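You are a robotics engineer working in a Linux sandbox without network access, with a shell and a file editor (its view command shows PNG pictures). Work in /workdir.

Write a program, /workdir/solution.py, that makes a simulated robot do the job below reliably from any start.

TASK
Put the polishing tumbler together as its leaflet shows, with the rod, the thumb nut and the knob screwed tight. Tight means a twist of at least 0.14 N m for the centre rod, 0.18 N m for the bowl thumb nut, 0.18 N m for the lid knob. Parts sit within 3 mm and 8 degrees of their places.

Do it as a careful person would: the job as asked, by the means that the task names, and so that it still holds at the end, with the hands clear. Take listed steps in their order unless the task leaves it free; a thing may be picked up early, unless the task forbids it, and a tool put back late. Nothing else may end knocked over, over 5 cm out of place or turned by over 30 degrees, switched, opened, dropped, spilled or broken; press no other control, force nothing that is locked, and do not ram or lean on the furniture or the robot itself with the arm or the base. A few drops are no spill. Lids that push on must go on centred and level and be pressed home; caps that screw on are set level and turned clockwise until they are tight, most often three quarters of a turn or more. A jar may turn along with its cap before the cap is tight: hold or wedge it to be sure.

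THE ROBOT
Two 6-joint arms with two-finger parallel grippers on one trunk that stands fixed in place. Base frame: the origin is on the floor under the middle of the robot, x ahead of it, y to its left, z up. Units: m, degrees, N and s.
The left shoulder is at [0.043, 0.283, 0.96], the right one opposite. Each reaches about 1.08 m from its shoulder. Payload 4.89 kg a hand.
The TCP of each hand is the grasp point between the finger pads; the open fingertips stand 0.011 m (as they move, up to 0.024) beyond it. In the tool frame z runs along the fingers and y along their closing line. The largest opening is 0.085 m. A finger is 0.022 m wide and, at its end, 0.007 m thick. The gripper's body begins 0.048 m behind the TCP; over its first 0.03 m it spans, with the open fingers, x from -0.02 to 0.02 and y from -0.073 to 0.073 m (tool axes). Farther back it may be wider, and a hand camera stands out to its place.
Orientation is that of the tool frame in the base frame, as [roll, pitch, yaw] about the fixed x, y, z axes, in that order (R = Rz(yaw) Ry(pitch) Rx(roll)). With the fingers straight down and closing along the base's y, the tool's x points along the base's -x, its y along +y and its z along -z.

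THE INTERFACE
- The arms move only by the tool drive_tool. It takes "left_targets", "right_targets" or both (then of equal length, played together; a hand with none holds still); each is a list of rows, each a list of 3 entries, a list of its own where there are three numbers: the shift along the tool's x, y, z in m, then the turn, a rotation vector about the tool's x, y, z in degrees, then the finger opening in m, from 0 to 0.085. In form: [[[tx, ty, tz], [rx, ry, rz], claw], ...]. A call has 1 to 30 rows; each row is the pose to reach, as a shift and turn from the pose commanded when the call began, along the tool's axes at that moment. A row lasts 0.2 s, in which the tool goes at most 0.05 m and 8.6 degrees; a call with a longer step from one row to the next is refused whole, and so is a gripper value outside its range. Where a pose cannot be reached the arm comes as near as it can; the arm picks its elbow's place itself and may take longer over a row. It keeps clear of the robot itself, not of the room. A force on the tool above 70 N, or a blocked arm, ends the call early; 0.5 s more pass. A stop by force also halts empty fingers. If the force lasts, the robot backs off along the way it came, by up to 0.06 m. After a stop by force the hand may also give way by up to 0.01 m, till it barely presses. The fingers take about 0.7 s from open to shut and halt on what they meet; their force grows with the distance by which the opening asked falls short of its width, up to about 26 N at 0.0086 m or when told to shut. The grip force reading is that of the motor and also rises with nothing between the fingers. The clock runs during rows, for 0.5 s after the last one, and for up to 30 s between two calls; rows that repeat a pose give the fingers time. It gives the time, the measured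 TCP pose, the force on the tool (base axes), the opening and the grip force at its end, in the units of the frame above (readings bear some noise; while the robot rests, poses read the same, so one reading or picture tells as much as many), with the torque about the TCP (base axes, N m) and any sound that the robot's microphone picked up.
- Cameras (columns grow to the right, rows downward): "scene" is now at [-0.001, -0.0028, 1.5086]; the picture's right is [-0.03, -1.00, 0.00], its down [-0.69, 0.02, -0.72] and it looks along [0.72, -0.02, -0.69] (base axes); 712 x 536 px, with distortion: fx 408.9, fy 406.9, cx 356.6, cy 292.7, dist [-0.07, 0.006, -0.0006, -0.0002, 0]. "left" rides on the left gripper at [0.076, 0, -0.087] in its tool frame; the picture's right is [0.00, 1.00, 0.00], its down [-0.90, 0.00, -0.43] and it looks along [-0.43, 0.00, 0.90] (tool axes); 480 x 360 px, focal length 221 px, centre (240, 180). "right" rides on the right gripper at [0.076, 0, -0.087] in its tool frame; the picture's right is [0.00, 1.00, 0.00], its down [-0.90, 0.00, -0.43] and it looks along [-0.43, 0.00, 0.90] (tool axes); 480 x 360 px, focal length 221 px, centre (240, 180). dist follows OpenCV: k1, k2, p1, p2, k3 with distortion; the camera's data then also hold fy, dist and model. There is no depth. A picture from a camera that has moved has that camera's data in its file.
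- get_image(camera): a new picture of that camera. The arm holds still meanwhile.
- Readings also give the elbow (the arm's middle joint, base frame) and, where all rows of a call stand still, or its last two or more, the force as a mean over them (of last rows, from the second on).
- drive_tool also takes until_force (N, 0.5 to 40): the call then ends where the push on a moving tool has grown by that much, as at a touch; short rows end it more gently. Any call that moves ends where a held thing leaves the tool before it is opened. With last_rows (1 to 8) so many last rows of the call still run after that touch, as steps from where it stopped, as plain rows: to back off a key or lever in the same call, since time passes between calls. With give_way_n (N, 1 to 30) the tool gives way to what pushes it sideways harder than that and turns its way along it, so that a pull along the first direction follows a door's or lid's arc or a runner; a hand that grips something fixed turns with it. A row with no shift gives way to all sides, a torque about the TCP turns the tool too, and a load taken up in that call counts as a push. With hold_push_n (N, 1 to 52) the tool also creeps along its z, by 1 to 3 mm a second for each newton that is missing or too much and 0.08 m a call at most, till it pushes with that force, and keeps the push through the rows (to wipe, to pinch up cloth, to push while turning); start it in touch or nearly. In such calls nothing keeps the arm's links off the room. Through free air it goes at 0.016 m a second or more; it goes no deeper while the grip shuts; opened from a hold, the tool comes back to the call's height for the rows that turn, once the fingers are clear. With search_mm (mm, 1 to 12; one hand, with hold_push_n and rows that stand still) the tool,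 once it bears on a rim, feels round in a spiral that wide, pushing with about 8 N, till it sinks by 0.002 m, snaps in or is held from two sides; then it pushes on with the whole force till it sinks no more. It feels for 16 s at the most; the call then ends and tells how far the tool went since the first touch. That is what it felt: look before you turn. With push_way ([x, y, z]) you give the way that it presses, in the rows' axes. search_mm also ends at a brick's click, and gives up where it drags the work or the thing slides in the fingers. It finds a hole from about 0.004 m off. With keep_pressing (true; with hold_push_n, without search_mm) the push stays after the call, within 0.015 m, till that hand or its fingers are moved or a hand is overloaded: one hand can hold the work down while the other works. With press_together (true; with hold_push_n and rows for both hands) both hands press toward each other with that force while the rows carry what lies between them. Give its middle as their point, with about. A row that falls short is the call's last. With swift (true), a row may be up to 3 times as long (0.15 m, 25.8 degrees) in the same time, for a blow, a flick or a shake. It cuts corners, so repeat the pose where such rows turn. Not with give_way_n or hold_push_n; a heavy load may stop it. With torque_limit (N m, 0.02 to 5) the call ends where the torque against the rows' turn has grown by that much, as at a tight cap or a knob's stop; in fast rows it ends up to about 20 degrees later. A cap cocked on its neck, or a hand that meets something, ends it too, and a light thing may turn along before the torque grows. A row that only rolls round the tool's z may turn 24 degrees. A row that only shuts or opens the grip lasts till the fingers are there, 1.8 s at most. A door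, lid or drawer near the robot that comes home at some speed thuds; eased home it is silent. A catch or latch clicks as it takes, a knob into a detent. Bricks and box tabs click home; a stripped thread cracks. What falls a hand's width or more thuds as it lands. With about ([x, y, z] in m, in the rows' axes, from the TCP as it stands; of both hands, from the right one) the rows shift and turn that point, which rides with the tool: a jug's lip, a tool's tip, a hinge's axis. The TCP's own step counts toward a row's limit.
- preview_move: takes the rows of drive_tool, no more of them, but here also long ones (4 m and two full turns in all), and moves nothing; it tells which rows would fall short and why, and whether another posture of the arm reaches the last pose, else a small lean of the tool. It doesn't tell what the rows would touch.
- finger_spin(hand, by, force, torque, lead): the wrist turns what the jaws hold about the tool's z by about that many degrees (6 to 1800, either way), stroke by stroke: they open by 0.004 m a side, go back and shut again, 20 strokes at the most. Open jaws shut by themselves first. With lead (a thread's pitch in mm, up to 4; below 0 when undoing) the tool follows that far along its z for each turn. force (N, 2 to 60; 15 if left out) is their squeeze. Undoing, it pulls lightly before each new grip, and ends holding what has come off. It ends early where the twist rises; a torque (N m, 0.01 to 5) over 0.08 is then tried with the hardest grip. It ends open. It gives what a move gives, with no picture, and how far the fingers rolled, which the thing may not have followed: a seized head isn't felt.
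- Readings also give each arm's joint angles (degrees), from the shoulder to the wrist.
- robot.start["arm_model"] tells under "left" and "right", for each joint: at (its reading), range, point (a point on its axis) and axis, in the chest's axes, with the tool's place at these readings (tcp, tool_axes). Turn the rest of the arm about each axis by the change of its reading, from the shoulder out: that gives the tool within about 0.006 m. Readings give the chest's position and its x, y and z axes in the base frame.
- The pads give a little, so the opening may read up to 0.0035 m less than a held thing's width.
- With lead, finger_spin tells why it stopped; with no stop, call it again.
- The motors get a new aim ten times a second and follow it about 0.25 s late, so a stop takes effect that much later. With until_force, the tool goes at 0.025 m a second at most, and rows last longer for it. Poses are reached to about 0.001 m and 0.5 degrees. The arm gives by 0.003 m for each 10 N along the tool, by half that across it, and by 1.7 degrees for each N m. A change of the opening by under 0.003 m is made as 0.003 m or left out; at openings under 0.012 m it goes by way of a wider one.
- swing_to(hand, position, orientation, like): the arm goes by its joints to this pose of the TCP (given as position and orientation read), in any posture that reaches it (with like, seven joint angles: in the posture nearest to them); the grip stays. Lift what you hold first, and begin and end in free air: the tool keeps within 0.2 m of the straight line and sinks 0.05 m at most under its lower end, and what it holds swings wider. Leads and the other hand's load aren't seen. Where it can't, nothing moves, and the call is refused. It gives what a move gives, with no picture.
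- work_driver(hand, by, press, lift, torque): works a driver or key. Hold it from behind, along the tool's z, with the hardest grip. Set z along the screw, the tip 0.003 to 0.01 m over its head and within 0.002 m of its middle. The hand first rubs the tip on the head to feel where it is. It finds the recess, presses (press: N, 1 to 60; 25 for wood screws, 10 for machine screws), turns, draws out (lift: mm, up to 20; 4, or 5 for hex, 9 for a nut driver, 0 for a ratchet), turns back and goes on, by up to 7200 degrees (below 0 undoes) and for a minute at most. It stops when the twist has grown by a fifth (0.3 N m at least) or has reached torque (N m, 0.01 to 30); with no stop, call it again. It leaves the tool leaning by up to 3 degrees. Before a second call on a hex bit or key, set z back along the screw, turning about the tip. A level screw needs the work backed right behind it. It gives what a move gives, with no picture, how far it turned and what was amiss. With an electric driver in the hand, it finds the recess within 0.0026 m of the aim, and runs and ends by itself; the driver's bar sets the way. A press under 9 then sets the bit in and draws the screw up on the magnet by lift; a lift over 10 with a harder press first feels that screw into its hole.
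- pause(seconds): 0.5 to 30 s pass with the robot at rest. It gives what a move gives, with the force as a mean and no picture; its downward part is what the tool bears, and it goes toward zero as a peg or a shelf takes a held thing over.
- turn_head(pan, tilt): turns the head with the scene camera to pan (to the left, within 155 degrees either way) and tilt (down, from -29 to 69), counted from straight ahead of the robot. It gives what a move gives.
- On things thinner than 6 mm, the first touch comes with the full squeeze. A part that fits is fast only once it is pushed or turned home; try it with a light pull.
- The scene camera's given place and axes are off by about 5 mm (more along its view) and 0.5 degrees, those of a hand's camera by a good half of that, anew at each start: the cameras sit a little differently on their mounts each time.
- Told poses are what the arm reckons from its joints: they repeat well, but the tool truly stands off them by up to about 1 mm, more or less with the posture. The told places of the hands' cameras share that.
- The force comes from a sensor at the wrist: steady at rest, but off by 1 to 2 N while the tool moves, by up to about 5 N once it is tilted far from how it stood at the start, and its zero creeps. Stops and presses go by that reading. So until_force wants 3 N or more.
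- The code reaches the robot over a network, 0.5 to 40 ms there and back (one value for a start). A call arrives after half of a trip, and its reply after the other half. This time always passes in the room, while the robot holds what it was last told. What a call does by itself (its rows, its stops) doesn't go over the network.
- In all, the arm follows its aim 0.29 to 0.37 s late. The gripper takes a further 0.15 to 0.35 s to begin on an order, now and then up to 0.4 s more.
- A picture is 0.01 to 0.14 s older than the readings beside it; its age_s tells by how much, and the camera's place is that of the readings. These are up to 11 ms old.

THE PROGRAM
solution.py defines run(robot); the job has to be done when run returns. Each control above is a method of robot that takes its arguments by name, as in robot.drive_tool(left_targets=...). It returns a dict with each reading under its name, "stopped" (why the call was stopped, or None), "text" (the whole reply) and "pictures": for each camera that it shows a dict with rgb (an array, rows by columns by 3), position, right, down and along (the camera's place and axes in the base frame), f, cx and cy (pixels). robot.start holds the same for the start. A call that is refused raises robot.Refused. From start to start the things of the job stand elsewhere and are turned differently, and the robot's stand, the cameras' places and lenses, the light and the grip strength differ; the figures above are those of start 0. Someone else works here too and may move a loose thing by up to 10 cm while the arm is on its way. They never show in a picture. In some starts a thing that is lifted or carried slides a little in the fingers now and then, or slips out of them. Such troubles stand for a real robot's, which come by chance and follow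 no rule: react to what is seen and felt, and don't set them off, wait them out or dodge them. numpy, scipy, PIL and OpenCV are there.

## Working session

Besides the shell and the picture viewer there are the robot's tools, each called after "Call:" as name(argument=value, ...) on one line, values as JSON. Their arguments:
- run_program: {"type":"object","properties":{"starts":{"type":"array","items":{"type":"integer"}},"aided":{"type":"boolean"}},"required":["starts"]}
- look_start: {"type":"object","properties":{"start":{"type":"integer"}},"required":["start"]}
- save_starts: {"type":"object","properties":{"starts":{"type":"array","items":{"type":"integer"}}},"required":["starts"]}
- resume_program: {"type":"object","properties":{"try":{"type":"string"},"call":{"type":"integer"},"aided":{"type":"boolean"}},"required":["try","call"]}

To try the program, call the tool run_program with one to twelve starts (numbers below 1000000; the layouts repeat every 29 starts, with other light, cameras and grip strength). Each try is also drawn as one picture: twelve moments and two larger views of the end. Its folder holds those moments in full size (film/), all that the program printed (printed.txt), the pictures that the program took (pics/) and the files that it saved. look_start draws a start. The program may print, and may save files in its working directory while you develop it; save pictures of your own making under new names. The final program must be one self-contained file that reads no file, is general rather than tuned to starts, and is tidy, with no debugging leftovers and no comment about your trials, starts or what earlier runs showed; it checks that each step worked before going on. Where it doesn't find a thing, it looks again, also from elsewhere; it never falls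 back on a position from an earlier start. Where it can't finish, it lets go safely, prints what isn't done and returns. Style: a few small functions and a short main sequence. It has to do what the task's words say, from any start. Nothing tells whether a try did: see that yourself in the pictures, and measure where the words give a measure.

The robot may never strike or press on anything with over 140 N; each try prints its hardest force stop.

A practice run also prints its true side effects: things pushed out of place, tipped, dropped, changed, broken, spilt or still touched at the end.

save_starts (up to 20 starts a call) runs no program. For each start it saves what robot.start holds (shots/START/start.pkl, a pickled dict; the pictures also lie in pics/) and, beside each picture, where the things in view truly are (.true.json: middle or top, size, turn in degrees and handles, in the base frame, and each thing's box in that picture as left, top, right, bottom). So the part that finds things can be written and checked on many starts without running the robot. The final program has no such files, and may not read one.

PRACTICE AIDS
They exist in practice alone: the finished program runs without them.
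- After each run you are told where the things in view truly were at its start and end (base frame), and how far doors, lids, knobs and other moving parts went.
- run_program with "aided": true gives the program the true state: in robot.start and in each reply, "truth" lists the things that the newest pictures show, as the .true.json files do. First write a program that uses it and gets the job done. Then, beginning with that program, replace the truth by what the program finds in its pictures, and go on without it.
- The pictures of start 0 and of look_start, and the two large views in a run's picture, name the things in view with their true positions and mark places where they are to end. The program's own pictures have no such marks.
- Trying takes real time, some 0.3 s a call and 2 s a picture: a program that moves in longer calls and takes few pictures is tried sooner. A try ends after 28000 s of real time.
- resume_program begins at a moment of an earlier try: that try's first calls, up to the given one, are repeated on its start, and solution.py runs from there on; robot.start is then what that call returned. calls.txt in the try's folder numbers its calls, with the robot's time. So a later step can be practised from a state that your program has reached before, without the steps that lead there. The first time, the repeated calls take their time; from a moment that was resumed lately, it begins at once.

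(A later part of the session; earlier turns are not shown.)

```bash
cd /workdir && sed -n 420,800p dev/main.py
```

```text
        self.locate(lambda grid: sample(green, project(picture, grid)), np.arange(-80, 81))

    def locate(self, green, yaws):
        """Lay the table's rectangle over what a function of a grid shows as green."""
        room = np.dstack([*np.mgrid[0.2:1.8:0.01, -1:1:0.01], np.full((160, 200), TABLE_TOP)])
        inside = np.pad(np.ones((round(TABLE_DEPTH / 0.01), round(TABLE_WIDTH / 0.01)), np.float32), 4)
        pattern = 1.03 * inside - cv2.blur(inside, (7, 7))
        scores = np.array([cv2.filter2D(green(room @ rz(yaw).T), -1, pattern, borderType=cv2.BORDER_CONSTANT)
                           for yaw in yaws])
        index, row, column = np.unravel_index(scores.argmax(), scores.shape)
        self.yaw = yaws[index]
        self.axes = rz(self.yaw)
        self.front = self.axes @ (room[row, column] - (TABLE_DEPTH / 2, 0, 0))
        deep, across = np.mgrid[0:TABLE_DEPTH:CELL, -TABLE_WIDTH / 2:TABLE_WIDTH / 2:CELL]
        self.grid = self.at(np.dstack([deep, across, 0 * deep]))

    def at(self, offsets):
        return self.front + offsets @ self.axes.T

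    def from_front(self, point):
        return (point - self.front) @ self.axes[:, 0]

    def from_wall(self, point):
        return (point - self.front) @ self.axes[:, 1] + TABLE_WIDTH / 2


# ---------------------------------------------------------------- moving

class Arm:
    def __init__(self, robot, side, table):
        self.robot, self.side, self.table = robot, side, table
        self.inward = 1 if side == 'right' else -1
        self.shoulder = np.add(robot.start['chest position'], robot.start['arm_model'][side]['point'][0])
        self.opening, self.tint, self.mount = WIDE_OPEN, None, np.zeros(6)
        self.read(robot.start)

    def read(self, reply):
        self.tcp = np.array(reply[f'{self.side}_position'])
        self.axes = Rotation.from_euler('xyz', reply[f'{self.side}_orientation'], degrees=True).as_matrix()
        self.width = reply[f'{self.side}_width']
        return reply.get('stopped')

    def posture(self, tcp, axes):
        """For a tool pose: the way from shoulder to wrist, the arm's heading and the hand's roll."""
        hand = tcp - 0.242 * axes[:, 2] - self.shoulder
        yaw = heading(hand) - self.inward * np.degrees(np.arcsin(0.134 / max(norm(hand[:2]), 0.134)))
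        across = rz(yaw)[:, 1]
        link = unit(np.cross(axes[:, 2], across))
        return hand - 0.1 * link - self.inward * 0.134 * across, yaw, heading(link @ axes * (-1, 1, 1))

    def within(self, tcp, axes):
        """The nearest TCP at this height that is in reach and keeps the wrist off the wall."""
        for _ in range(8):
            wrist = self.posture(tcp, axes)[0]
            shift = unit(wrist * (1, 1, 0)) * (np.clip(norm(wrist), 0.22, 0.812) - norm(wrist))
            shift += self.table.axes[:, 1] * max(0.06 - self.table.from_wall(self.shoulder + wrist), 0)
            if not shift.any():
                break
            tcp = tcp + shift
        return tcp

    def reaches(self, tcp, axes):
        wrist, _, roll = self.posture(tcp, axes)
        return 0.22 < norm(wrist) < 0.812 and abs(roll) < 160 and self.table.from_wall(self.shoulder + wrist) > 0.06

    def room(self, tcp, axes, opening, points):
        """Distance in mm from the points to the hand and the three joints of the wrist."""
        wrist, yaw, _ = self.posture(tcp, axes)
        first = self.shoulder + wrist
        joints = [first, first + self.inward * 0.134 * rz(yaw)[:, 1], tcp - 0.242 * axes[:, 2]]
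        return min(clearance(tcp, axes, opening, points), cdist(joints, points).min(initial=1) / MM - 65)

    def drive(self, poses, **limits):
        """Run through poses, one to a row, and tell what stopped the arm, if anything."""
        for first in range(0, len(poses), 30):
            rows = [[((tcp - self.tcp) @ self.axes).tolist(),
                     Rotation.from_matrix(self.axes.T @ axes).as_rotvec(degrees=True).tolist(), self.opening]
                    for tcp, axes in poses[first:first + 30]]
            stopped = self.read(self.robot.drive_tool(**{f'{self.side}_targets': rows}, **limits))
            if stopped:
                return stopped
        return None

    def move(self, tcp, axes):
        """Go straight through free air, rolling the hand the way that its last joint allows."""
        def coordinates(place, frame):
            _, yaw, roll = self.posture(place, frame)
            slant = lean(-frame[:, 2])
            return np.r_[place, slant[:2], yaw - roll + heading(-rz(roll - yaw) @ rot(-slant) @ frame[:, 0])]

        start, end = coordinates(self.tcp, self.axes), coordinates(tcp, axes)
        way = end - start
        count = int(max(norm(way[:3]) / 0.035, (norm(way[3:5]) + abs(way[5])) / 8)) + 1
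        poses, last = [], self.tcp
        for row in [*np.linspace(start, end, count + 1)[1:], end]:
            frame = rot([*row[3:5], 0]) @ down(row[5])
            place = self.within(row[:3], frame)
            poses += [(point, frame) for point in line(last, place, 0.045)]
            last = place
        stopped = self.drive(poses)
        if stopped:
            raise Trouble(stopped)

    def creep(self, tcp, force=4, step=2 * MM):
        """Go slowly toward a place; tell whether something stops the hand twice at one point of the way."""
        last = np.inf
        while self.drive([(point, self.axes) for point in line(self.tcp, tcp, step)], until_force=force):
            if norm(self.tcp - last) < 1.5 * MM:
                return True
            last = self.tcp
        return False

    def fingers(self, opening):
        self.opening = opening
        self.drive([(self.tcp, self.axes)])

    def view(self):
        picture = self.robot.get_image(camera=self.side)['pictures'][self.side]
        if self.tint is None:
            self.tint = table_tint(picture['rgb'])
        return View(picture, self)

    def rest_pose(self):
        yaw = -self.inward * max(0, -self.inward * self.table.yaw)
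        return self.shoulder + rz(yaw) @ (0.38, 0.1 * self.inward, 0.14), down(yaw)


# ---------------------------------------------------------------- the bench

class Bench:
    """The arms, and all that is known of the things on the table."""

    def __init__(self, robot):
        self.table = Table(robot.start['pictures']['scene'])
        self.arms = [Arm(robot, side, self.table) for side in ('left', 'right')]
        self.base = None                 # as last measured
        self.gauged_by = None            # the arm whose camera measured it
        self.turner = None               # the arm that turns the screws
        self.done = 0                    # steps of the leaflet
        self.surveys = 0                 # looks over the whole table
        self.loose = []                  # parts still to be fitted
        self.scenery = np.zeros((0, 3))  # points on the leaflet and other things that are no parts
        self.boards = np.zeros((0, 3))   # points on the two boards
        self.spots = []                  # bare, flat places, each with its radius
        self.failed = []                 # grasps that came to nothing
        self.reserved = None             # a grasp for which room is being made
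        self.vain = []                   # places at which the next part was sought in vain

    def seat(self, step):
        kind = LEAFLET[step]
        post = POSTS[step] if kind is SPRING else 0
        return Part(kind, self.base.place(post + kind.seat * MM * UP), UP, self.base.turn)

    def tumbler(self):
        return [self.base, *map(self.seat, range(self.done))] if self.base else []

    def crown(self):
        """The topmost large part of the tumbler, by which the cameras know it."""
        return [part for part in self.tumbler() if part.kind in (BASE, PLATE, BOWL, LID)][-1]

    def nearest_arm(self, *parts):
        return min(self.arms, key=lambda arm: sum(norm(part.foot - arm.shoulder) for part in parts))

    def points(self, *without):
        parts = [part.points() for part in self.tumbler() + self.loose if part not in without]
        return np.vstack([np.zeros((0, 3)), *parts])

    def obstacles(self, *without):
        return np.r_[self.points(*without), self.scenery]

    def top(self, start, end, without=None):
        """Height of the tallest part near a line."""
        points = self.points(without)
        near = (cdist(points[:, :2], np.linspace(start, end, 20)[:, :2]) < 0.11).any(axis=1)
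        return points[near, 2].max(initial=TABLE_TOP + 0.03)


def travel(bench, arm, tcp, axes, load=None):
    """Bring a hand, over all that is in the way, to a pose; the other arm makes room first."""
    for other in bench.arms:
        if other is not arm:
            park(bench, other)
    hop(bench, arm, tcp, axes, load)


def hop(bench, arm, tcp, axes, load=None):
    height = bench.top(arm.tcp, tcp, load) + 0.045 + (load.kind.grip * MM + 0.01 if load else 0)
    if arm.tcp[2] < height - 0.003:
        arm.move(np.r_[arm.tcp[:2], height], arm.axes)
    if tcp[2] < height - 0.003:
        arm.move(np.r_[tcp[:2], height], axes)
    arm.move(tcp, axes)


def park(bench, arm):
    tcp, axes = arm.rest_pose()
    if norm(arm.within(tcp, axes) - arm.tcp) > 0.02:
        hop(bench, arm, tcp, axes)


def survey_views(bench):
    """Pictures of the whole table, each time from other places, each from the hand that is nearer."""
    views, shift = [], 0.04 * np.sin(np.multiply((2.4, 1.7, 0), bench.surveys))
    bench.surveys += 1
    for deep, across, pitch in ((0.13, 0.3, 0), (0.3, 0.3, 15), (0.3, 0.08, 15), (0.13, 0.08, 0),
                                (0.13, -0.13, 0), (0.13, -0.31, 0), (0.33, -0.31, 15), (0.33, -0.13, 15)):
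        tcp, axes = bench.table.at(shift + (deep, across, 0.25)), down(bench.table.yaw, pitch)
        arm = min(bench.arms, key=lambda arm: norm(tcp - arm.shoulder))
        travel(bench, arm, arm.within(tcp, axes), axes)
        views.append(wide_view(arm))
    return views


def wide_view(arm):
    if arm.opening != WIDE_OPEN:
        arm.fingers(WIDE_OPEN)
    return arm.view()


def roomy(grid, bare):
    room = distance_transform_edt(np.pad(bare, 1))[1:-1:6, 1:-1:6] * CELL
    return list(zip(grid[::6, ::6][room > 0.025], room[room > 0.025]))


def map_table(bench, views):
    """Note the bare places and the scenery, and return the cells on which a part may lie."""
    grid = bench.table.grid
    green, wood = top_view(views, 'green', grid), top_view(views, 'wood', grid + BOARD * UP)
    other = (np.maximum(green, wood) < -0.1) | (top_view(views, 'steel', grid + 5 * MM * UP) > 0.1)
    other = cv2.morphologyEx(np.uint8(other), cv2.MORPH_CLOSE, np.ones((5, 5)))
    other = cv2.morphologyEx(np.uint8(binary_fill_holes(other)), cv2.MORPH_OPEN, np.ones((21, 21)))
    other = np.maximum.accumulate(other, axis=0) > 0
    heights = np.minimum(other.cumsum(axis=0) * CELL * 1.6, 0.26)   # as steep and as tall as the leaflet
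    bench.scenery = (grid + heights[..., None] * UP)[::4, ::4][other[::4, ::4]]
    covered = distance_transform_edt(abs(green) + abs(wood) > 0.4) < 4
    nearest = tuple(distance_transform_edt(np.maximum(green, wood) < 0.4, return_indices=True)[1])
    green, wood = (np.where(covered, ground[nearest], ground) for ground in (green, wood))
    bench.boards = grid[::4, ::4][wood[::4, ::4] > 0.3]
    plain = bench.table.from_wall(grid) < bench.table.from_wall(bench.base.foot)     # the other board has pegs
    bench.spots = roomy(grid, cv2.blur(green, (3, 3)) > 0.2) + roomy(grid + BOARD * UP, plain & (wood > 0))
    in_reach = np.any([norm(grid - arm.shoulder, axis=2) < 1.15 for arm in bench.arms], axis=0)
    return in_reach & (distance_transform_edt(np.pad(~other[2:-2, 2:-2], 2)) > 3)


def survey(bench):
    """Look over the table and note where the tumbler and all loose parts are."""
    def search(kind, allowed, height=None):
        due = kind is LEAFLET[bench.done]
        for place in bench.vain if due and bench.surveys % 2 else ():
            allowed = allowed & (norm((bench.table.grid - place)[..., :2], axis=2) > 0.025)
        part = find(kind, views, bench.table.grid, allowed, height)
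        if due and part.score < 0.45:
            part = any_way_up(part, views)
        if part.score > 0.2:
            found.append(settle(part))
            for view in views:
                view.hide(part)

    views, found = survey_views(bench), []
    bench.table.locate(lambda grid: top_view(views, 'green', grid), bench.table.yaw + np.arange(-3, 3.1, 0.5))
    crown = bench.crown() if bench.base else Part(BASE, TABLE_TOP * UP, UP)
    search(crown.kind, True, crown.middle[2] - TABLE_TOP)
    if not found:
        raise Trouble('the tumbler is not to be seen')
    bench.base = Part(BASE, np.r_[found.pop().foot[:2], TABLE_TOP], UP, crown.turn)
    bench.gauged_by = None
    for view, part in product(views, bench.tumbler()):
        view.hide(part)
    wanted = sorted(LEAFLET[bench.done:], key=(LARGE + SMALL).index)
    for kind in [kind for kind in wanted if kind in LARGE]:
        search(kind, True)
    allowed = map_table(bench, views)
    for kind in [kind for kind in wanted if kind in SMALL]:
        search(kind, allowed)
    bench.loose = found


def close_views(bench, arm, part):
    """Three pictures from around a part, with the other parts left out."""
    offset = np.array([part.kind.shape[0][-1][0] * MM / 2 + 0.005, 0, 0.1])
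    obstacles, views = bench.obstacles(), []
    for roll in (-100, 100, 0):
        poses = []
        for pitch in (0, 10, 20, 30, 45):
            axes = down(heading(part.middle - arm.shoulder), pitch) @ rz(roll + 30 * np.sin(2 * bench.surveys - 2))
            tcp = part.middle - axes @ offset
            tcp[2] = max(tcp[2], bench.top(tcp, tcp) + 0.045)
            near = arm.within(tcp, axes)
            poses.append((pitch + norm(near - tcp) / MM - 5 * arm.room(near, axes, WIDE_OPEN, obstacles), near, axes))
        travel(bench, arm, *min(poses, key=lambda pose: pose[0])[1:])
        views.append(wide_view(arm))
    return views


def gauge(bench, arm):
    """Measure where the tumbler stands; the first such look also calibrates the hand's camera."""
    crown = bench.crown()
    views = close_views(bench, arm, crown)
    seen = fit(crown, views, 2, calibrate=not arm.mount.any())
    if seen.score < 0.5:
        raise Trouble('the tumbler is not where it was')
    bench.base.foot = np.r_[seen.foot[:2], TABLE_TOP]
    if crown.kind is BASE and (bench.done == 0 or norm(seen.foot - crown.foot) > 3 * MM):
        bench.base.turn += (post_turn(seen, views) - crown.turn + 45) % 90 - 45
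    bench.gauged_by = arm


def inspect(bench, arm, part):
    """Measure the pose of a loose part from near by."""
    views = close_views(bench, arm, part)
    for view, other in product(views, bench.tumbler() + bench.loose):
        if other is not part and norm((other.foot - part.foot)[:2]) > 0.01:
            view.hide(other)
    offsets = np.dstack([*np.mgrid[-60:61, -60:61] * CELL, np.zeros((121, 121))])
    grid = np.r_[part.middle[:2], TABLE_TOP] + offsets
    seen = find(part.kind, views, grid, norm(offsets, axis=2) < 0.03, part.middle[2] - TABLE_TOP)
    seen = settle(any_way_up(seen, views))
    if seen.score < (0.35 if part.kind.colour == 'steel' else 0.5):
        bench.vain.append(part.middle)
        raise Trouble(f'the {part.kind.name} is not where it was')
    part.foot, part.axis, part.score = seen.foot, seen.axis, seen.score
    wood = cv2.blur(top_view(views, 'wood', grid + BOARD * UP), (3, 3))
    elsewhere = abs(bench.boards - grid[60, 60]).max(axis=1) > 60 * CELL
    bench.boards = np.r_[bench.boards[elsewhere], grid[::3, ::3][wood[::3, ::3] > 0.3]]
    if part.kind is PLATE:
        part.turn = post_turn(part, views)


# ---------------------------------------------------------------- planning

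@dataclass(eq=False)
class Grasp:
    arm: Arm
    part: Part           # as it was when it was taken
    tcp: np.ndarray
    axes: np.ndarray
    width: float         # of the part between the fingers
    opening: float       # of the fingers on their way there
    bite: float          # how far they overlap the part
    cost: float

    def bringing(self, goal):
        """The tool pose that brings the part to a goal."""
        turn = goal.axes @ self.part.axes.T
        return goal.foot + turn @ (self.tcp - self.part.foot), turn @ self.axes

    def holds(self):
        return abs(self.arm.width - self.width) < 3.5 * MM

    def room(self, points):
        return self.arm.room(self.tcp, self.axes, self.opening, points)

    def effort(self, goal, obstacles, rise=0.03):
        """Cost of holding the part at a goal and of raising it from there; infinite where that won't do."""
        tcp, axes = self.bringing(goal)
        slant = tilt(-axes[:, 2])
        if slant > 56 or not (self.arm.reaches(tcp, axes) and self.arm.reaches(tcp + rise * UP, axes)):
            return np.inf
        room, roll = self.arm.room(tcp, axes, self.opening, obstacles), abs(self.arm.posture(tcp, axes)[2])
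        return slant ** 1.5 / 5 + 100 * abs(axes[2, 1]) + (roll / 60) ** 3 + 100 / room if room > 1 else np.inf


def grips(part):
    """Places to grip a part: its height and width there, and the offset from its axis."""
    kind = part.kind
    height = min(kind.grip + 7, kind.face) if part.upright or kind in LARGE else kind.level
    shaft = [(45, 6, 0), (60, 6, 0), (75, 6, 0)] if kind is ROD and not part.upright else []
    return [(height, kind.width, aside) for aside in {kind.aside, -kind.aside}] + shaft


def approaches(part):
    """Tool axes that close across a part's axis and come from above."""
    spins = np.arange(0, 360, 15 if part.upright else 5) + heading(part.axis)
    pitches = range(-30, 31, 10) if part.upright or part.kind in LARGE else range(-180, 180, 9)
    frames = rot(lean(part.axis)) @ rot(np.outer(spins, UP))[:, None] @ down(0) @ rot(np.outer(pitches, (0, 1, 0)))
    return frames[(frames[..., 2, 2] < -0.55) & (abs(frames[..., 2, 1]) < 0.6)]


def grasps(arm, part, boards):
    """Each way in which fingers can close on a part without touching the ground."""
    kind, floor, body = part.kind, part.bottom, part.place(rings(part.kind.shape[0]))
```

```bash
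cd /workdir && sed -n 800,1200p dev/main.py; cat dev/debug.py
```

```text
    kind, floor, body = part.kind, part.bottom, part.place(rings(part.kind.shape[0]))
    if part.upright and floor > TABLE_TOP + BOARD + 4 * MM:     # on a stand
        floor -= 4 * MM
    boards = boards[norm(boards - part.middle, axis=1) < 0.15]
    for (height, width, aside), axes in product(grips(part), approaches(part)):
        aim, along, opening = part.at(height) + aside * MM * axes[:, 1], part.axis @ axes, (width + 12) * MM
        tips = aim + np.outer((-1, 1), axes[:, 1]) * (opening / 2 + 5 * MM)
        ground = max(floor, TABLE_TOP + BOARD * (cdist(tips[:, :2], boards[:, :2]) < 0.015).any())
        beyond = min(((tips[:, 2].min() - ground) / MM - 0.8 - 11 * abs(axes[2, 0])) / -axes[2, 2], 7)
        if along[2] < -0.5 and (part.upright or kind.colour != 'steel'):
            beyond = min(beyond, (height - kind.grip - 11 * abs(along[0])) / -along[2])
        bite = beyond + min(abs(kind.face - height), 8) * abs(along[2])
        tcp = aim + axes[:, 2] * (beyond * MM - fingertips(width * MM))
        if bite > 2.5 and beyond > -1 and (width == kind.width or clearance(tcp, axes, opening, body) > 2):
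            yield Grasp(arm, replace(part), tcp, axes, width * MM, opening, bite * MM, height + 150 / bite)


def free_grasps(bench, arms, part, obstacles):
    """The grasps of a part that these arms can make, the easiest first."""
    options = [grasp for arm in arms for grasp in grasps(arm, part, bench.boards)]
    for grasp in options:
        grasp.cost += grasp.effort(grasp.part, obstacles) + 20 * (grasp.arm is not bench.gauged_by)
        grasp.cost += 150 * sum(norm(grasp.tcp - failed.tcp) < 0.015 and norm(grasp.axes - failed.axes) < 0.8
                                for failed in bench.failed)
    return sorted((grasp for grasp in options if grasp.cost < np.inf), key=lambda grasp: grasp.cost)


def easiest(options, places, obstacles, rise=0.03):
    """The grasp and the goal, among these, that take the least effort; None if none of them go together."""
    best, choice = np.inf, None
    for grasp, place in product(options, places):
        shaky = place.kind is ROD and place.upright and grasp.bite < 8 * MM
        if grasp.cost < best and not shaky:
            for spin in range(0, 360, 90 if place.kind is PLATE else 15):
                goal = replace(place, turn=place.turn + spin)
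                total = grasp.cost + grasp.effort(goal, obstacles, rise)
                if total < best:
                    best, choice = total, (grasp, goal)
    return choice


def way_to_seat(bench, part, options):
    """A grasp and a goal that bring a part straight to its seat, if it is due and lies well enough."""
    kind, seat = part.kind, bench.seat(bench.done)
    if kind is not seat.kind or (kind not in REVERSIBLE and tilt(part.axis) > (1 if kind is ROD else 70)):
        return None
    seat.foot = seat.at(kind.above)
    obstacles = bench.obstacles(part)
    return easiest([grasp for grasp in options if grasp.arm is bench.turner or not kind.torque],
                   [seat, seat.pointing(-UP)] if kind in REVERSIBLE else [seat],
                   obstacles[norm((obstacles - seat.foot)[:, :2], axis=1) > 0.025],
                   bench.top(seat.foot, seat.foot, part) + 0.01 - seat.foot[2])


def free_places(bench, arm, part, obstacles, swing=None):
    """Some bare places near by on which a part can stand, or lie pointing by this swing away from the arm."""
    kind, table, places = part.kind, bench.table, []
    margin = 0.012 if kind in LARGE else 0.03
    sole, _ = min(sum(kind.shape, []), key=lambda ring: ring[1])
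    spots = [spot for spot, radius in bench.spots
             if radius > sole * MM and arm.reaches(spot + 0.15 * UP, down(heading(spot - arm.shoulder)))]
    spots.sort(key=lambda spot: sum(norm(spot - point) for point in (part.foot, bench.base.foot, arm.shoulder))
               - 10 * min(table.from_front(spot), 0.15))
    for spot in spots:
        place = Part(kind, spot, UP, part.turn)
        if swing is not None:
            place = Part(kind, spot + kind.width / 2 * MM * UP, rz(heading(arm.shoulder - spot) + swing)[:, 0])
        points = place.points()[::3]
        if (all(norm(place.foot - other.foot) > 0.04 for other in places)
                and min(*table.from_front(points), cdist(points[:, :2], obstacles[:, :2]).min()) > margin
                and (not bench.reserved or bench.reserved.room(points) > 15)):
            places.append(place)
        if len(places) == 8:
            break
    return places


def way_aside(bench, part, options):
    """A grasp and a goal that stand a part on a bare place, or else lay it down so that it can be stood up."""
    if not options:
        return None
    obstacles = bench.obstacles(part)
    arm = bench.turner if part.kind.torque else bench.nearest_arm(bench.base, part)
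    stands = free_places(bench, arm, part, obstacles)
    way = easiest(options, stands, obstacles)
    if way or part.kind in LARGE:
        return way
    for swing in (0, 30, -30, 60, -60, 90, -90, 135, -135, 180):
        for place in free_places(bench, arm, part, obstacles, swing):
            way = easiest(options, [place], obstacles)
            if way and easiest(free_grasps(bench, [arm], place, obstacles), stands, obstacles):
                return way
    return None


def plan(bench, arms, part):
    """A grasp and a goal for a part, and whether that goal is its seat; None if no hand gets at it."""
    options = free_grasps(bench, arms, part, bench.obstacles(part))
    direct = way_to_seat(bench, part, options)
    way = direct or way_aside(bench, part, options)
    return way and (*way, bool(direct))


def look_and_plan(bench, part):
    """Plan for a part after measuring it, and the tumbler, from the hand that is to take it."""
    for _ in bench.arms:
        draft = plan(bench, bench.arms, part)
        arm = draft[0].arm if draft else bench.nearest_arm(part)
        if bench.gauged_by is not arm:
            gauge(bench, arm)
        if not part.felt:
            inspect(bench, arm, part)
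        choice = plan(bench, [arm], part)
        if choice:
            return choice
    return None


def in_the_way(bench, part):
    """Each loose part without which this one would be much easier to take, and the grasp that it bars."""
    def best(*without):
        return free_grasps(bench, bench.arms, part, bench.obstacles(part, *without))[:1]

    worth_it = min((grasp.cost for grasp in best()), default=np.inf) - 100
    for other in bench.loose:
        if worth_it > 0 and other is not part and cdist(part.points(), other.points()).min() < 0.12:
            yield from ((other, grasp) for grasp in best(other) if grasp.cost < worth_it)


def next_move(bench):
    """The part that is due, or one that is in its way, and the plan for it."""
    kind = LEAFLET[bench.done]
    due = [part for part in bench.loose if part.kind is kind]
    for wanted in sorted(due, key=lambda part: -part.felt - part.score * (1 + 0.3 * part.upright)):
        for part, barred in [*in_the_way(bench, wanted), (wanted, None)]:
            bench.reserved = barred
            choice = look_and_plan(bench, part)
            if choice:
                return part, *choice
        bench.vain.append(wanted.middle)
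    raise Trouble(f'no hand gets at the {kind.name}' if due else f'the {kind.name} is not to be seen')


# ---------------------------------------------------------------- handling

def pick(bench, grasp):
    """Grip a part and note the tool pose at which it sits centred between the fingers."""
    arm, kind, tcp, axes = grasp.arm, grasp.part.kind, grasp.tcp, grasp.axes
    before = tcp - axes[:, 2] * (kind.height - kind.grip + 10 if grasp.part.upright else 35) * MM
    arm.opening = grasp.opening
    bench.failed.append(grasp)
    travel(bench, arm, before, axes)
    if arm.creep(tcp, step=3 * MM):
        if (tcp - arm.tcp) @ axes[:, 2] > 0.6 * grasp.bite:
            raise Trouble(f'the fingers met something on their way to the {kind.name}')
        arm.move(arm.tcp + MM * UP, axes)
    arm.fingers(0)
    if not grasp.holds():
        raise Trouble(f'the fingers missed the {kind.name}')
    bench.failed.pop()
    grasp.tcp, grasp.axes = arm.tcp + axes[:, 1] * ((tcp - arm.tcp) @ axes[:, 1]), arm.axes


def lower(bench, grasp, part, goal, drop):
    """Carry a part to a goal, the last stretch by touch."""
    arm, (tcp, axes) = grasp.arm, grasp.bringing(goal)
    travel(bench, arm, tcp + drop * UP, axes, part)
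    if not grasp.holds():
        raise Trouble(f'the {part.kind.name} slipped out')
    arm.creep(tcp if part.kind is CUSHION else tcp - 6 * MM * UP)


def put_down(bench, grasp, part, goal):
    lower(bench, grasp, part, goal, 0.02)
    let_go(grasp.arm, part.kind)
    part.foot, part.axis, part.turn, part.felt = goal.foot, goal.axis, goal.turn, False
    back_off(grasp.arm, part.kind)


def insert(bench, grasp, part, goal):
    """Bring a part down on its post, stud or rod, feeling for the hole; put it aside if it won't go home."""
    arm, home = grasp.arm, grasp.bringing(goal)[0][2]
    top = max(fitted.at(fitted.kind.height)[2] for fitted in bench.tumbler())
    lower(bench, grasp, part, goal, top - TABLE_TOP + (12 - part.kind.seat - part.kind.above) * MM)
    if arm.tcp[2] > home + 2.5 * MM:
        arm.drive([(arm.tcp, arm.axes)] * 5, hold_push_n=6, search_mm=5, push_way=(-UP @ arm.axes).tolist())
        arm.creep(np.r_[arm.tcp[:2], home - 6 * MM])
    if abs(arm.tcp[2] - home) > 4.5 * MM:
        bench.failed.append(grasp)
        _, place = way_aside(bench, part, [grasp] * (part.kind in (SPRING, ROD))) or (grasp, grasp.part)
        put_down(bench, grasp, part, place)
        raise Trouble(f'the {part.kind.name} did not go home')


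def let_go(arm, kind):
    arm.fingers(min(arm.width + (8 if kind is CUSHION else 12) * MM, WIDE_OPEN))


def back_off(arm, kind):
    arm.move(arm.tcp - arm.axes[:, 2] * (kind.face - kind.grip + 12) * MM, arm.axes)


def screw(arm, seat):
    """Turn a threaded part down till it stops the wrist twice, with as much torque to spare as the grip allows."""
    kind, last = seat.kind, None
    axes = rot(-lean(-arm.axes[:, 2])) @ arm.axes
    for index, spare in enumerate((1.4, 1.4, 1.4, 1.3, 1.25, 1.2, 1.15, 1.1, 1.05, 1.05)):
        proud = max(kind.above - 2.6 * PITCH * index, 0.5)
        arm.move(seat.at(proud + kind.grip + fingertips(kind.width * MM) / MM), axes)
        reply = arm.robot.finger_spin(hand=arm.side, by=1080, force=30, torque=kind.torque * spare, lead=PITCH)
        stopped = arm.read(reply)
        if stopped and stopped == last:
            return 'torque asked' in stopped
        last = stopped
    return False


def feel(arm, seat):
    """Touch a fitted part from above and return by how many mm it stands too high."""
    kind = seat.kind
    face, gap = seat.at(kind.face), (kind.width / 2 + 2 * kind.aside) * MM
    yaw = heading(face - arm.shoulder)
    frames = [rot(-lean(-arm.axes[:, 2])) @ arm.axes] + [down(yaw, pitch) for pitch in range(5, 50, 5)]
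    axes = next((frame for frame in frames if arm.reaches(face - 0.06 * frame[:, 2], frame)), arm.axes)
    touch = tcp_for(face, axes, gap, face[2] - 3 * MM * abs(axes[2, 0]))
    arm.opening = gap
    arm.move(np.r_[touch[:2], max(arm.tcp[2], touch[2] + 0.014)], axes)
    arm.creep(touch - 8 * MM * UP, step=1.5 * MM)
    return (arm.tcp[2] - touch[2]) / MM


def draw_near(bench):
    """Slide the empty base toward the arm that turns the screws, if it is beyond that arm's reach."""
    base = bench.base
    arm = bench.turner = bench.nearest_arm(base, *(part for part in bench.loose if part.kind.torque))
    gauge(bench, arm)
    axes = down(heading(base.foot - arm.shoulder))
    way = arm.within(base.at(250), axes) - base.at(250)
    if norm(way) > MM:
        arm.opening = 0.012
        travel(bench, arm, base.at(90), axes)
        if arm.creep(base.at(60)):
            raise Trouble('the fingers missed the hole of the base')
        arm.creep(arm.tcp + way + unit(way) * 13 * MM, force=30, step=3 * MM)
        arm.move(base.at(60) + way, axes)
        base.foot = base.foot + way
        gauge(bench, arm)


def fit_in(bench, grasp, part, goal):
    """Seat the part in hand and screw it tight if it has a thread; tell whether it then feels right."""
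    arm, kind, seat = grasp.arm, part.kind, bench.seat(bench.done)
    insert(bench, grasp, part, goal)
    let_go(arm, kind)
    tight = kind.torque and screw(arm, seat)
    back_off(arm, kind)
    excess = feel(arm, seat)
    part.foot, part.axis, part.turn, part.felt = seat.at(excess), UP, seat.turn, True
    if excess < -2.5:
        raise Trouble(f'the {kind.name} is not on its seat')
    if kind.torque and not (tight and excess < 2.5):
        raise GiveUp(f'the {kind.name} does not screw down tight')
    return excess < 2.5


def handle(bench):
    """Move one part; tell whether that finished the step."""
    part, grasp, goal, final = next_move(bench)
    pick(bench, grasp)
    if not final:
        put_down(bench, grasp, part, goal)
        return False
    if not fit_in(bench, grasp, part, goal):
        bench.failed.append(grasp)
        return False
    bench.loose.remove(part)
    bench.done, bench.vain, bench.failed = bench.done + 1, [], []
    if part.kind is PLATE or bench.done == LEAFLET.index(PLATE):
        bench.gauged_by = None
    return True


def free_hands(bench):
    """Set down what a hand still holds, let go, and lift the hands clear."""
    for arm in bench.arms:
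        if arm.opening == 0:
            if arm.width > 3 * MM:
                arm.creep(np.r_[arm.tcp[:2], TABLE_TOP])
            arm.fingers(min(arm.width + 12 * MM, WIDE_OPEN))
        park(bench, arm)


def do_step(bench):
    """Fit the next part of the leaflet, looking anew after each trouble."""
    lost = bench.base is None
    for _ in range(ATTEMPTS):
        try:
            if lost:
                free_hands(bench)
                survey(bench)
                if bench.done == 0:
                    draw_near(bench)
                lost = False
            if handle(bench):
                return
        except Trouble as trouble:
            print(f'{LEAFLET[bench.done].name}: {trouble}')
            lost = True
    raise GiveUp(f'the {LEAFLET[bench.done].name} could not be fitted')


def run(robot):
    bench = Bench(robot)
    try:
        while bench.done < len(LEAFLET):
            do_step(bench)
    except (GiveUp, robot.Refused) as reason:
        print(f'Stopped: {reason}. Not done:', ', '.join(kind.name for kind in LEAFLET[bench.done:]))
    try:
        free_hands(bench)
    except (Trouble, robot.Refused) as reason:
        print(f'The hands are not clear: {reason}')


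# ================================================================ DEBUG LAYER
import pickle as _pk, time as _time, traceback as _tb
np.set_printoptions(suppress=True, linewidth=220, precision=1)
_DROP = {'spring': 0.1, 'motor plate': 0.35, 'cushion': 0.4, 'centre rod': 0.3, 'bowl': 0.45, 'thumb nut': 0.6, 'lid': 0.7, 'washer': 0.8, 'knob': 1}; _LATE = 0.0
_D = {'clock': 0, 'truth': [], 'pics': [], 'sum': [], 't0': _time.time()}
_TN = {'base': 'tumbler base', 'spring': 'coil spring', 'motor plate': 'motor plate', 'cushion': 'rubber cushion', 'centre rod': 'centre rod', 'bowl': 'tumbler bowl', 'thumb nut': 'bowl thumb nut', 'lid': 'tumbler lid', 'washer': 'lid washer', 'knob': 'lid knob'}
def _log(*a): print('[%4.0f #%d]' % (_D['clock'], _D.get('n', 0)), *a)
def _err(part):
    c = part.at(part.kind.height / 2)
    T = [t for t in _D['truth'] or [] if t['name'] == _TN[part.kind.name]]
    s = '%s at %s tilt %.0f hd %.0f turn %.1f sc %.2f' % (part.kind.name, (part.foot - TABLE_TOP * UP) * 1000, tilt(part.axis), heading(part.axis), part.turn, part.score)
    if T:
        t = min(T, key=lambda t: norm(c - t['centre']))
        s += ' | ERR %s tilt %s turn %.0f' % ((c - t['centre']) * 1000, t['tilt'], (t['yaw'] + 45) % 90)
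    return s
class _Robot:
    def __init__(s, r): s.r = r; s.start = r.start; s.Refused = r.Refused
    def __getattr__(s, name):
        def call(**kw):
            key = next((k for k in kw if 'targets' in k), None); dropped = False
            if _D.get('drop') is not None and name == 'drive_tool' and len(kw) == 1 and kw[key][0][2] == 0:
                rows = kw[key]; d = norm(np.diff([[0, 0, 0]] + [w[0] for w in rows], axis=0), axis=1).cumsum()
                if d[-1] > _D['drop']:
                    i = int(np.searchsorted(d, _D['drop'])); rows = (rows + rows[-1:] * 3)[:min(i + 4, 30)]
                    kw[key] = [[w[0], w[1], _D['dropw'] if j >= i else 0] for j, w in enumerate(rows)]; dropped = True; _D['drop'] = None
                else: _D['drop'] -= d[-1]
            r = getattr(s.r, name)(**kw); _D['n'] = _D.get('n', 0) + 1
            if dropped:
                r = dict(s.r.drive_tool(**{key: [[[0, 0, 0], [0, 0, 0], 0]]}), stopped='DROP'); _D['n'] += 1
            _D['clock'] = r.get('clock', _D['clock'])
            if name == 'get_image':
                _D['truth'] = r.get('truth'); p = r['pictures'][kw['camera']]
                _D['pics'].append({**{k: v for k, v in p.items() if k != 'rgb'}, 'png': cv2.imencode('.png', p['rgb'])[1], 'n': _D['n'], 'side': kw['camera'], 'truth': r.get('truth'), 'tag': _D.get('tag')})
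                return r
            std = ('clock', 'left_', 'right_', 'chest', 'head', 'left joints', 'right joints', 'stops so far')
            extra = ' | '.join(l.split('; the commanded')[0] for l in r['text'].split('\n') if not l.startswith(std)).replace('the force on the tool changed by as much as was asked', 'touch')
            side = kw.get('hand') or ('left' if 'left_targets' in kw else 'right')
            if extra or norm(r[side + '_contact_force']) > 7:
                _log('     ', side[0], name, [k for k in kw if 'targets' not in k], (np.array(r[side + '_position']) - TABLE_TOP * UP) * 1000, 'F', r[side + '_contact_force'], 'w %.1f' % (r[side + '_width'] * 1000), extra)
            return r
        return call
def _wrap(name, before=None, after=None):
    f = globals()[name]
    def g(*a, **k):
        if before: before(*a, **k)
        try: r = f(*a, **k)
        except Trouble as e:
            if name in ('handle', 'survey', 'draw_near', 'free_hands'): _log('TROUBLE', e); _D['sum'].append('T%d:%s' % (a[0].done, ' '.join(w for w in str(e).split('): ')[-1].split(';')[0].split() if w not in 'the it to be is their on' + LEAFLET[min(a[0].done, 11)].name)[:16]))
            raise
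        if after: after(r, *a, **k)
        return r
    globals()[name] = g
def _tag(b, what): _D['tag'] = (what, _pk.dumps({'done': b.done, 'mount': {a.side: a.mount for a in b.arms}, 'tint': {a.side: a.tint for a in b.arms}, 'base': b.base and (b.base.foot, b.base.turn), 'loose': [(p.kind.name, p.foot, p.axis, p.turn) for p in b.loose]}))
_wrap('survey', lambda b: _tag(b, 'survey'), lambda r, b: [_log('  survey', _err(p).split(' | ')[0]) for p in [b.base] + b.loose])
_wrap('gauge', lambda b, a: _tag(b, 'gauge'), lambda r, b, a: _log('gauge', a.side, _err(b.crown()), 'mount', a.mount))
_wrap('inspect', lambda b, a, p: _tag(b, 'inspect %d' % b.loose.index(p)), lambda r, b, a, p: _log('inspect', a.side, _err(p)))
_wrap('pick', lambda b, g: _log('  pick tool tilt %.0f roll %.0f width %.0f open %.0f bite %.1f cost %.0f' % (tilt(-g.axes[:, 2]), g.arm.posture(g.tcp, g.axes)[2], g.width * 1000, g.opening * 1000, g.bite * 1000, g.cost)), lambda r, b, g: (_D.update(hold=(g.part, g.tcp, g.axes)), _arm_drop(b, g), _log('  gripped w %.1f' % (g.arm.width * 1000), (g.tcp - TABLE_TOP * UP) * 1000)))
def _arm_drop(b, g):
    _D['drop'] = None; rng = _D['rng']
    if b.done not in _D.setdefault('tried', set()) and rng.random() < _DROP.get(g.part.kind.name, 0):
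        _D['drop'] = rng.uniform(0.04, 0.16 if rng.random() > _LATE else 0.12 + norm(g.part.foot - b.base.foot)); _D['dropw'] = g.width + 0.012
    _D['tried'].add(b.done)
def _inhand(r, b, a, tcp, axes, load=None):
    if load is not None and _D['aided']:
        _D['tag'] = ('hand', None); a.robot.get_image(camera=a.side); p, t, x = _D['hold']; R = a.axes @ x.T
        _log('  in hand', _err(replace(p, foot=a.tcp + R @ (p.foot - t), axis=R @ p.axis, turn=(p.turn + heading(R[:, 0])) % 90)), 'tool tilt %.0f yaw %.0f w %.1f' % (tilt(-axes[:, 2]), heading(axes[:, 1]) - 90, a.width * 1000))
_wrap('travel', None, _inhand)
_wrap('lower', None, lambda r, b, g, p, goal, *_: _log('  lowered', (g.arm.tcp - g.bringing(goal)[0]) * 1000))
_wrap('insert', None, lambda r, b, g, p, goal, *_: _log('  inserted', (g.arm.tcp - g.bringing(goal)[0]) * 1000))
def _felt(r, a, seat):
    _log('  FELT %s %.1f' % (seat.kind.name, r)); _D['sum'].append('%s%.0f' % (seat.kind.name.split()[-1][0], r))
    if _D['aided']: _D['tag'] = ('felt', None); a.robot.get_image(camera=a.side); _log('  seat', _err(seat))
_wrap('feel', None, _felt); _wrap('handle'); _wrap('draw_near'); _wrap('free_hands')
_run = run
def run(robot):
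    _D['aided'] = 'truth' in robot.start; _D['rng'] = np.random.default_rng()
    try: _run(_Robot(robot))
    except Exception: _tb.print_exc(); print(_tb.format_exc()); _D['sum'].append('EXC')
    _pk.dump({'start': {k: v for k, v in robot.start.items()}, 'pics': _D['pics']}, open('log.pkl', 'wb'))
    print(' ' * 2000)
    print('SUM t=%.0f real=%.0f' % (_D['clock'], _time.time() - _D['t0']), ' '.join(k + ('x%d' % n if n > 1 else '') for k, n in ((k, len(list(g))) for k, g in __import__('itertools').groupby(_D['sum']))))
```

```bash
cd /workdir && ls runs/020_start32 && cut -c1-260 runs/020_start32/printed.txt | head -60; head -60 runs/020_start32/calls.txt | cut -c1-200
```

```text
calls.txt
film
film.png
log.pkl
pics
printed.txt
solution.py
[  27 #19]   survey base at [869.6 -14.    0. ] tilt 0 hd 0 turn 0.0 sc 0.00
[  27 #19]   survey bowl at [ 923.7 -228.2    8. ] tilt 0 hd 0 turn 0.0 sc 0.73
[  27 #19]   survey motor plate at [912.3 287.    8. ] tilt 0 hd 0 turn 0.0 sc 0.90
[  27 #19]   survey lid at [ 743.5 -228.4    8. ] tilt 0 hd 0 turn 0.0 sc 0.80
[  27 #19]   survey cushion at [743.3 269.5  19.9] tilt 0 hd 0 turn 0.0 sc 0.91
[  27 #19]   survey washer at [ 703.9 -373.4   16.4] tilt 0 hd 0 turn 0.0 sc 0.85
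[  27 #19]   survey thumb nut at [ 800.3 -420.8    0. ] tilt 0 hd 0 turn 0.0 sc 0.58
[  27 #19]   survey knob at [ 762.9 -357.2    8. ] tilt 0 hd 0 turn 0.0 sc 0.87
[  27 #19]   survey centre rod at [1070.9 -376.1   12.5] tilt 90 hd -152 turn 0.0 sc 0.62
[  27 #19]   survey spring at [909.4 131.1   7. ] tilt 0 hd 0 turn 0.0 sc 0.83
[  27 #19]   survey spring at [732.1 108.4   7. ] tilt 0 hd 0 turn 0.0 sc 0.53
[  27 #19]   survey spring at [740.4 143.3   7. ] tilt 0 hd 0 turn 0.0 sc 0.52
[  27 #19]   survey spring at [786.3 125.7   7. ] tilt 0 hd 0 turn 0.0 sc 0.60
[  51 #25] gauge right base at [870.4 -15.    0. ] tilt 0 hd 0 turn 41.5 sc 0.00 | ERR [0.4 0.  0. ] tilt 0 turn 41 mount [-3.   1.7  0.7  0.1  0.9  1.3]
[  56 #28]       r drive_tool ['until_force'] [870.2 -15.   74.7] F [-0.5, -0.4, 1.1] w 11.5 stopped in row 11 (right hand): touch
[  58 #29]       r drive_tool ['until_force'] [870.1 -15.1  74.7] F [-0.6, -0.2, 0.8] w 11.5 stopped in row 3 (right hand): touch
[  58 #29] TROUBLE the fingers missed the hole of the base
spring: the fingers missed the hole of the base
[  87 #49]   survey base at [929.6 -41.4   0. ] tilt 0 hd 0 turn 41.5 sc 0.00
[  87 #49]   survey bowl at [ 925.3 -230.4    8. ] tilt 0 hd 0 turn 0.0 sc 0.71
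[  87 #49]   survey motor plate at [912.4 286.7   8. ] tilt 0 hd 0 turn 0.0 sc 0.93
[  87 #49]   survey lid at [ 745.1 -230.6    7.2] tilt 0 hd 0 turn 0.0 sc 0.85
[  87 #49]   survey cushion at [743.3 269.3  20. ] tilt 0 hd 0 turn 0.0 sc 0.92
[  87 #49]   survey washer at [ 705.8 -375.5   16.3] tilt 0 hd 0 turn 0.0 sc 0.97
[  87 #49]   survey thumb nut at [ 801.8 -420.3    8. ] tilt 0 hd 0 turn 0.0 sc 0.56
[  87 #49]   survey knob at [ 764.8 -359.7    8. ] tilt 0 hd 0 turn 0.0 sc 0.92
[  87 #49]   survey centre rod at [1072.8 -378.3   12.5] tilt 90 hd -151 turn 0.0 sc 0.58
[  87 #49]   survey spring at [787.  125.4   7. ] tilt 0 hd 0 turn 0.0 sc 0.69
[  87 #49]   survey spring at [909.8 130.6   7. ] tilt 0 hd 0 turn 0.0 sc 0.74
[  87 #49]   survey spring at [732.6 108.4   7. ] tilt 0 hd 0 turn 0.0 sc 0.53
[  87 #49]   survey spring at [741.  141.6   7. ] tilt 0 hd 0 turn 0.0 sc 0.57
[ 109 #55] gauge right base at [929.2 -41.8   0. ] tilt 0 hd 0 turn 42.5 sc 0.00 | ERR [0.2 0.2 0. ] tilt 0 turn 42 mount [-3.   1.7  0.7  0.1  0.9  1.3]
[ 114 #58]       r drive_tool ['until_force'] [903.2 -49.6  81.8] F [0.0, 0.0, 0.2] w 11.5 right hand out of reach, approached as far as the arm can: row 7 (row 7: joint 3 at its end (1 is at the shoulder); short by 0.004 m and 0.0 degrees)
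[ 122 #60]       r drive_tool [] [856.3 -63.5  63.9] F [-14.0, -6.8, 11.2] w 12.1 
[ 137 #68] TROUBLE the tumbler is not where it was
spring: the tumbler is not where it was
[ 163 #86]   survey base at [935.8 -38.9   0. ] tilt 0 hd 0 turn 42.5 sc 0.00
[ 163 #86]   survey bowl at [ 925.1 -230.2    8. ] tilt 0 hd 0 turn 0.0 sc 0.71
[ 163 #86]   survey motor plate at [912.6 287.    8. ] tilt 0 hd 0 turn 0.0 sc 0.85
[ 163 #86]   survey lid at [ 745.1 -230.2    7.2] tilt 0 hd 0 turn 0.0 sc 0.82
[ 163 #86]   survey cushion at [743.1 269.2  20.1] tilt 0 hd 0 turn 0.0 sc 0.89
[ 163 #86]   survey washer at [ 705.4 -375.4   15.8] tilt 0 hd 0 turn 0.0 sc 0.89
[ 163 #86]   survey thumb nut at [ 801.6 -423.     0. ] tilt 0 hd 0 turn 0.0 sc 0.60
[ 163 #86]   survey knob at [ 764.5 -359.2    8. ] tilt 0 hd 0 turn 0.0 sc 0.88
[ 163 #86]   survey centre rod at [1072.4 -378.5   12.5] tilt 90 hd -153 turn 0.0 sc 0.62
[ 163 #86]   survey spring at [740.  142.9   7. ] tilt 0 hd 0 turn 0.0 sc 0.66
[ 163 #86]   survey spring at [732.8 107.2   7. ] tilt 0 hd 0 turn 0.0 sc 0.64
[ 163 #86]   survey spring at [786.8 125.1   7. ] tilt 0 hd 0 turn 0.0 sc 0.75
[ 163 #86]   survey spring at [909. 131.   7.] tilt 0 hd 0 turn 0.0 sc 0.78
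[ 188 #92] gauge right base at [935.3 -39.1   0. ] tilt 0 hd 0 turn 42.2 sc 0.00 | ERR [ 0.3 -0.1  0. ] tilt 0 turn 42 mount [-3.   1.7  0.7  0.1  0.9  1.3]
[ 193 #95]       r drive_tool ['until_force'] [903.3 -47.9  82.9] F [0.0, 0.3, 0.3] w 12.4 right hand out of reach, approached as far as the arm can: row 7 (row 7: joint 3 at its end (1 is at the shoulder); short by 0.004 m and 0.0 degrees)
[ 202 #98]       r drive_tool [] [855.4 -61.8  61.6] F [-12.8, -5.5, 7.5] w 12.4 
[ 219 #106] TROUBLE the tumbler is not where it was
spring: the tumbler is not where it was
[ 247 #124]   survey base at [936.5 -39.    0. ] tilt 0 hd 0 turn 42.2 sc 0.00
[ 247 #124]   survey bowl at [ 925.3 -230.3    8. ] tilt 0 hd 0 turn 0.0 sc 0.77
[ 247 #124]   survey motor plate at [912.5 286.8   8. ] tilt 0 hd 0 turn 0.0 sc 0.86
[ 247 #124]   survey lid at [ 745.2 -230.8    8.2] tilt 0 hd 0 turn 0.0 sc 0.86
[ 247 #124]   survey cushion at [743.7 269.8  17.5] tilt 0 hd 0 turn 0.0 sc 0.88
[ 247 #124]   survey washer at [ 705.4 -375.6   15.7] tilt 0 hd 0 turn 0.0 sc 0.89
1 3.1 s drive_tool
2 4.9 s drive_tool
3 7.9 s drive_tool
4 8.0 s get_image
5 9.8 s drive_tool
6 9.9 s get_image
7 12.1 s drive_tool
8 12.2 s get_image
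9 14.1 s drive_tool
10 14.1 s get_image
11 17.6 s drive_tool
12 20.6 s drive_tool
13 20.6 s get_image
14 22.7 s drive_tool
15 22.8 s get_image
16 25.0 s drive_tool
17 25.0 s get_image
18 27.1 s drive_tool
19 27.1 s get_image
20 40.9 s drive_tool
21 41.0 s get_image
22 47.1 s drive_tool
23 47.1 s get_image
24 50.8 s drive_tool
25 50.8 s get_image
26 52.8 s drive_tool
27 53.8 s drive_tool
28 56.5 s drive_tool
29 57.7 s drive_tool
30 58.7 s drive_tool
31 62.9 s drive_tool
32 66.0 s drive_tool
33 66.0 s get_image
34 67.8 s drive_tool
35 67.9 s get_image
36 70.1 s drive_tool
37 70.2 s get_image
38 72.0 s drive_tool
39 72.1 s get_image
40 75.5 s drive_tool
41 78.8 s drive_tool
42 80.6 s drive_tool
43 80.6 s get_image
44 82.7 s drive_tool
45 82.7 s get_image
46 84.8 s drive_tool
47 84.8 s get_image
48 86.9 s drive_tool
49 86.9 s get_image
50 98.7 s drive_tool
51 98.8 s get_image
52 104.8 s drive_tool
53 104.9 s get_image
54 108.6 s drive_tool
55 108.6 s get_image
56 110.8 s drive_tool
57 112.1 s drive_tool
58 114.1 s drive_tool
59 120.5 s drive_tool
60 121.8 s drive_tool
```

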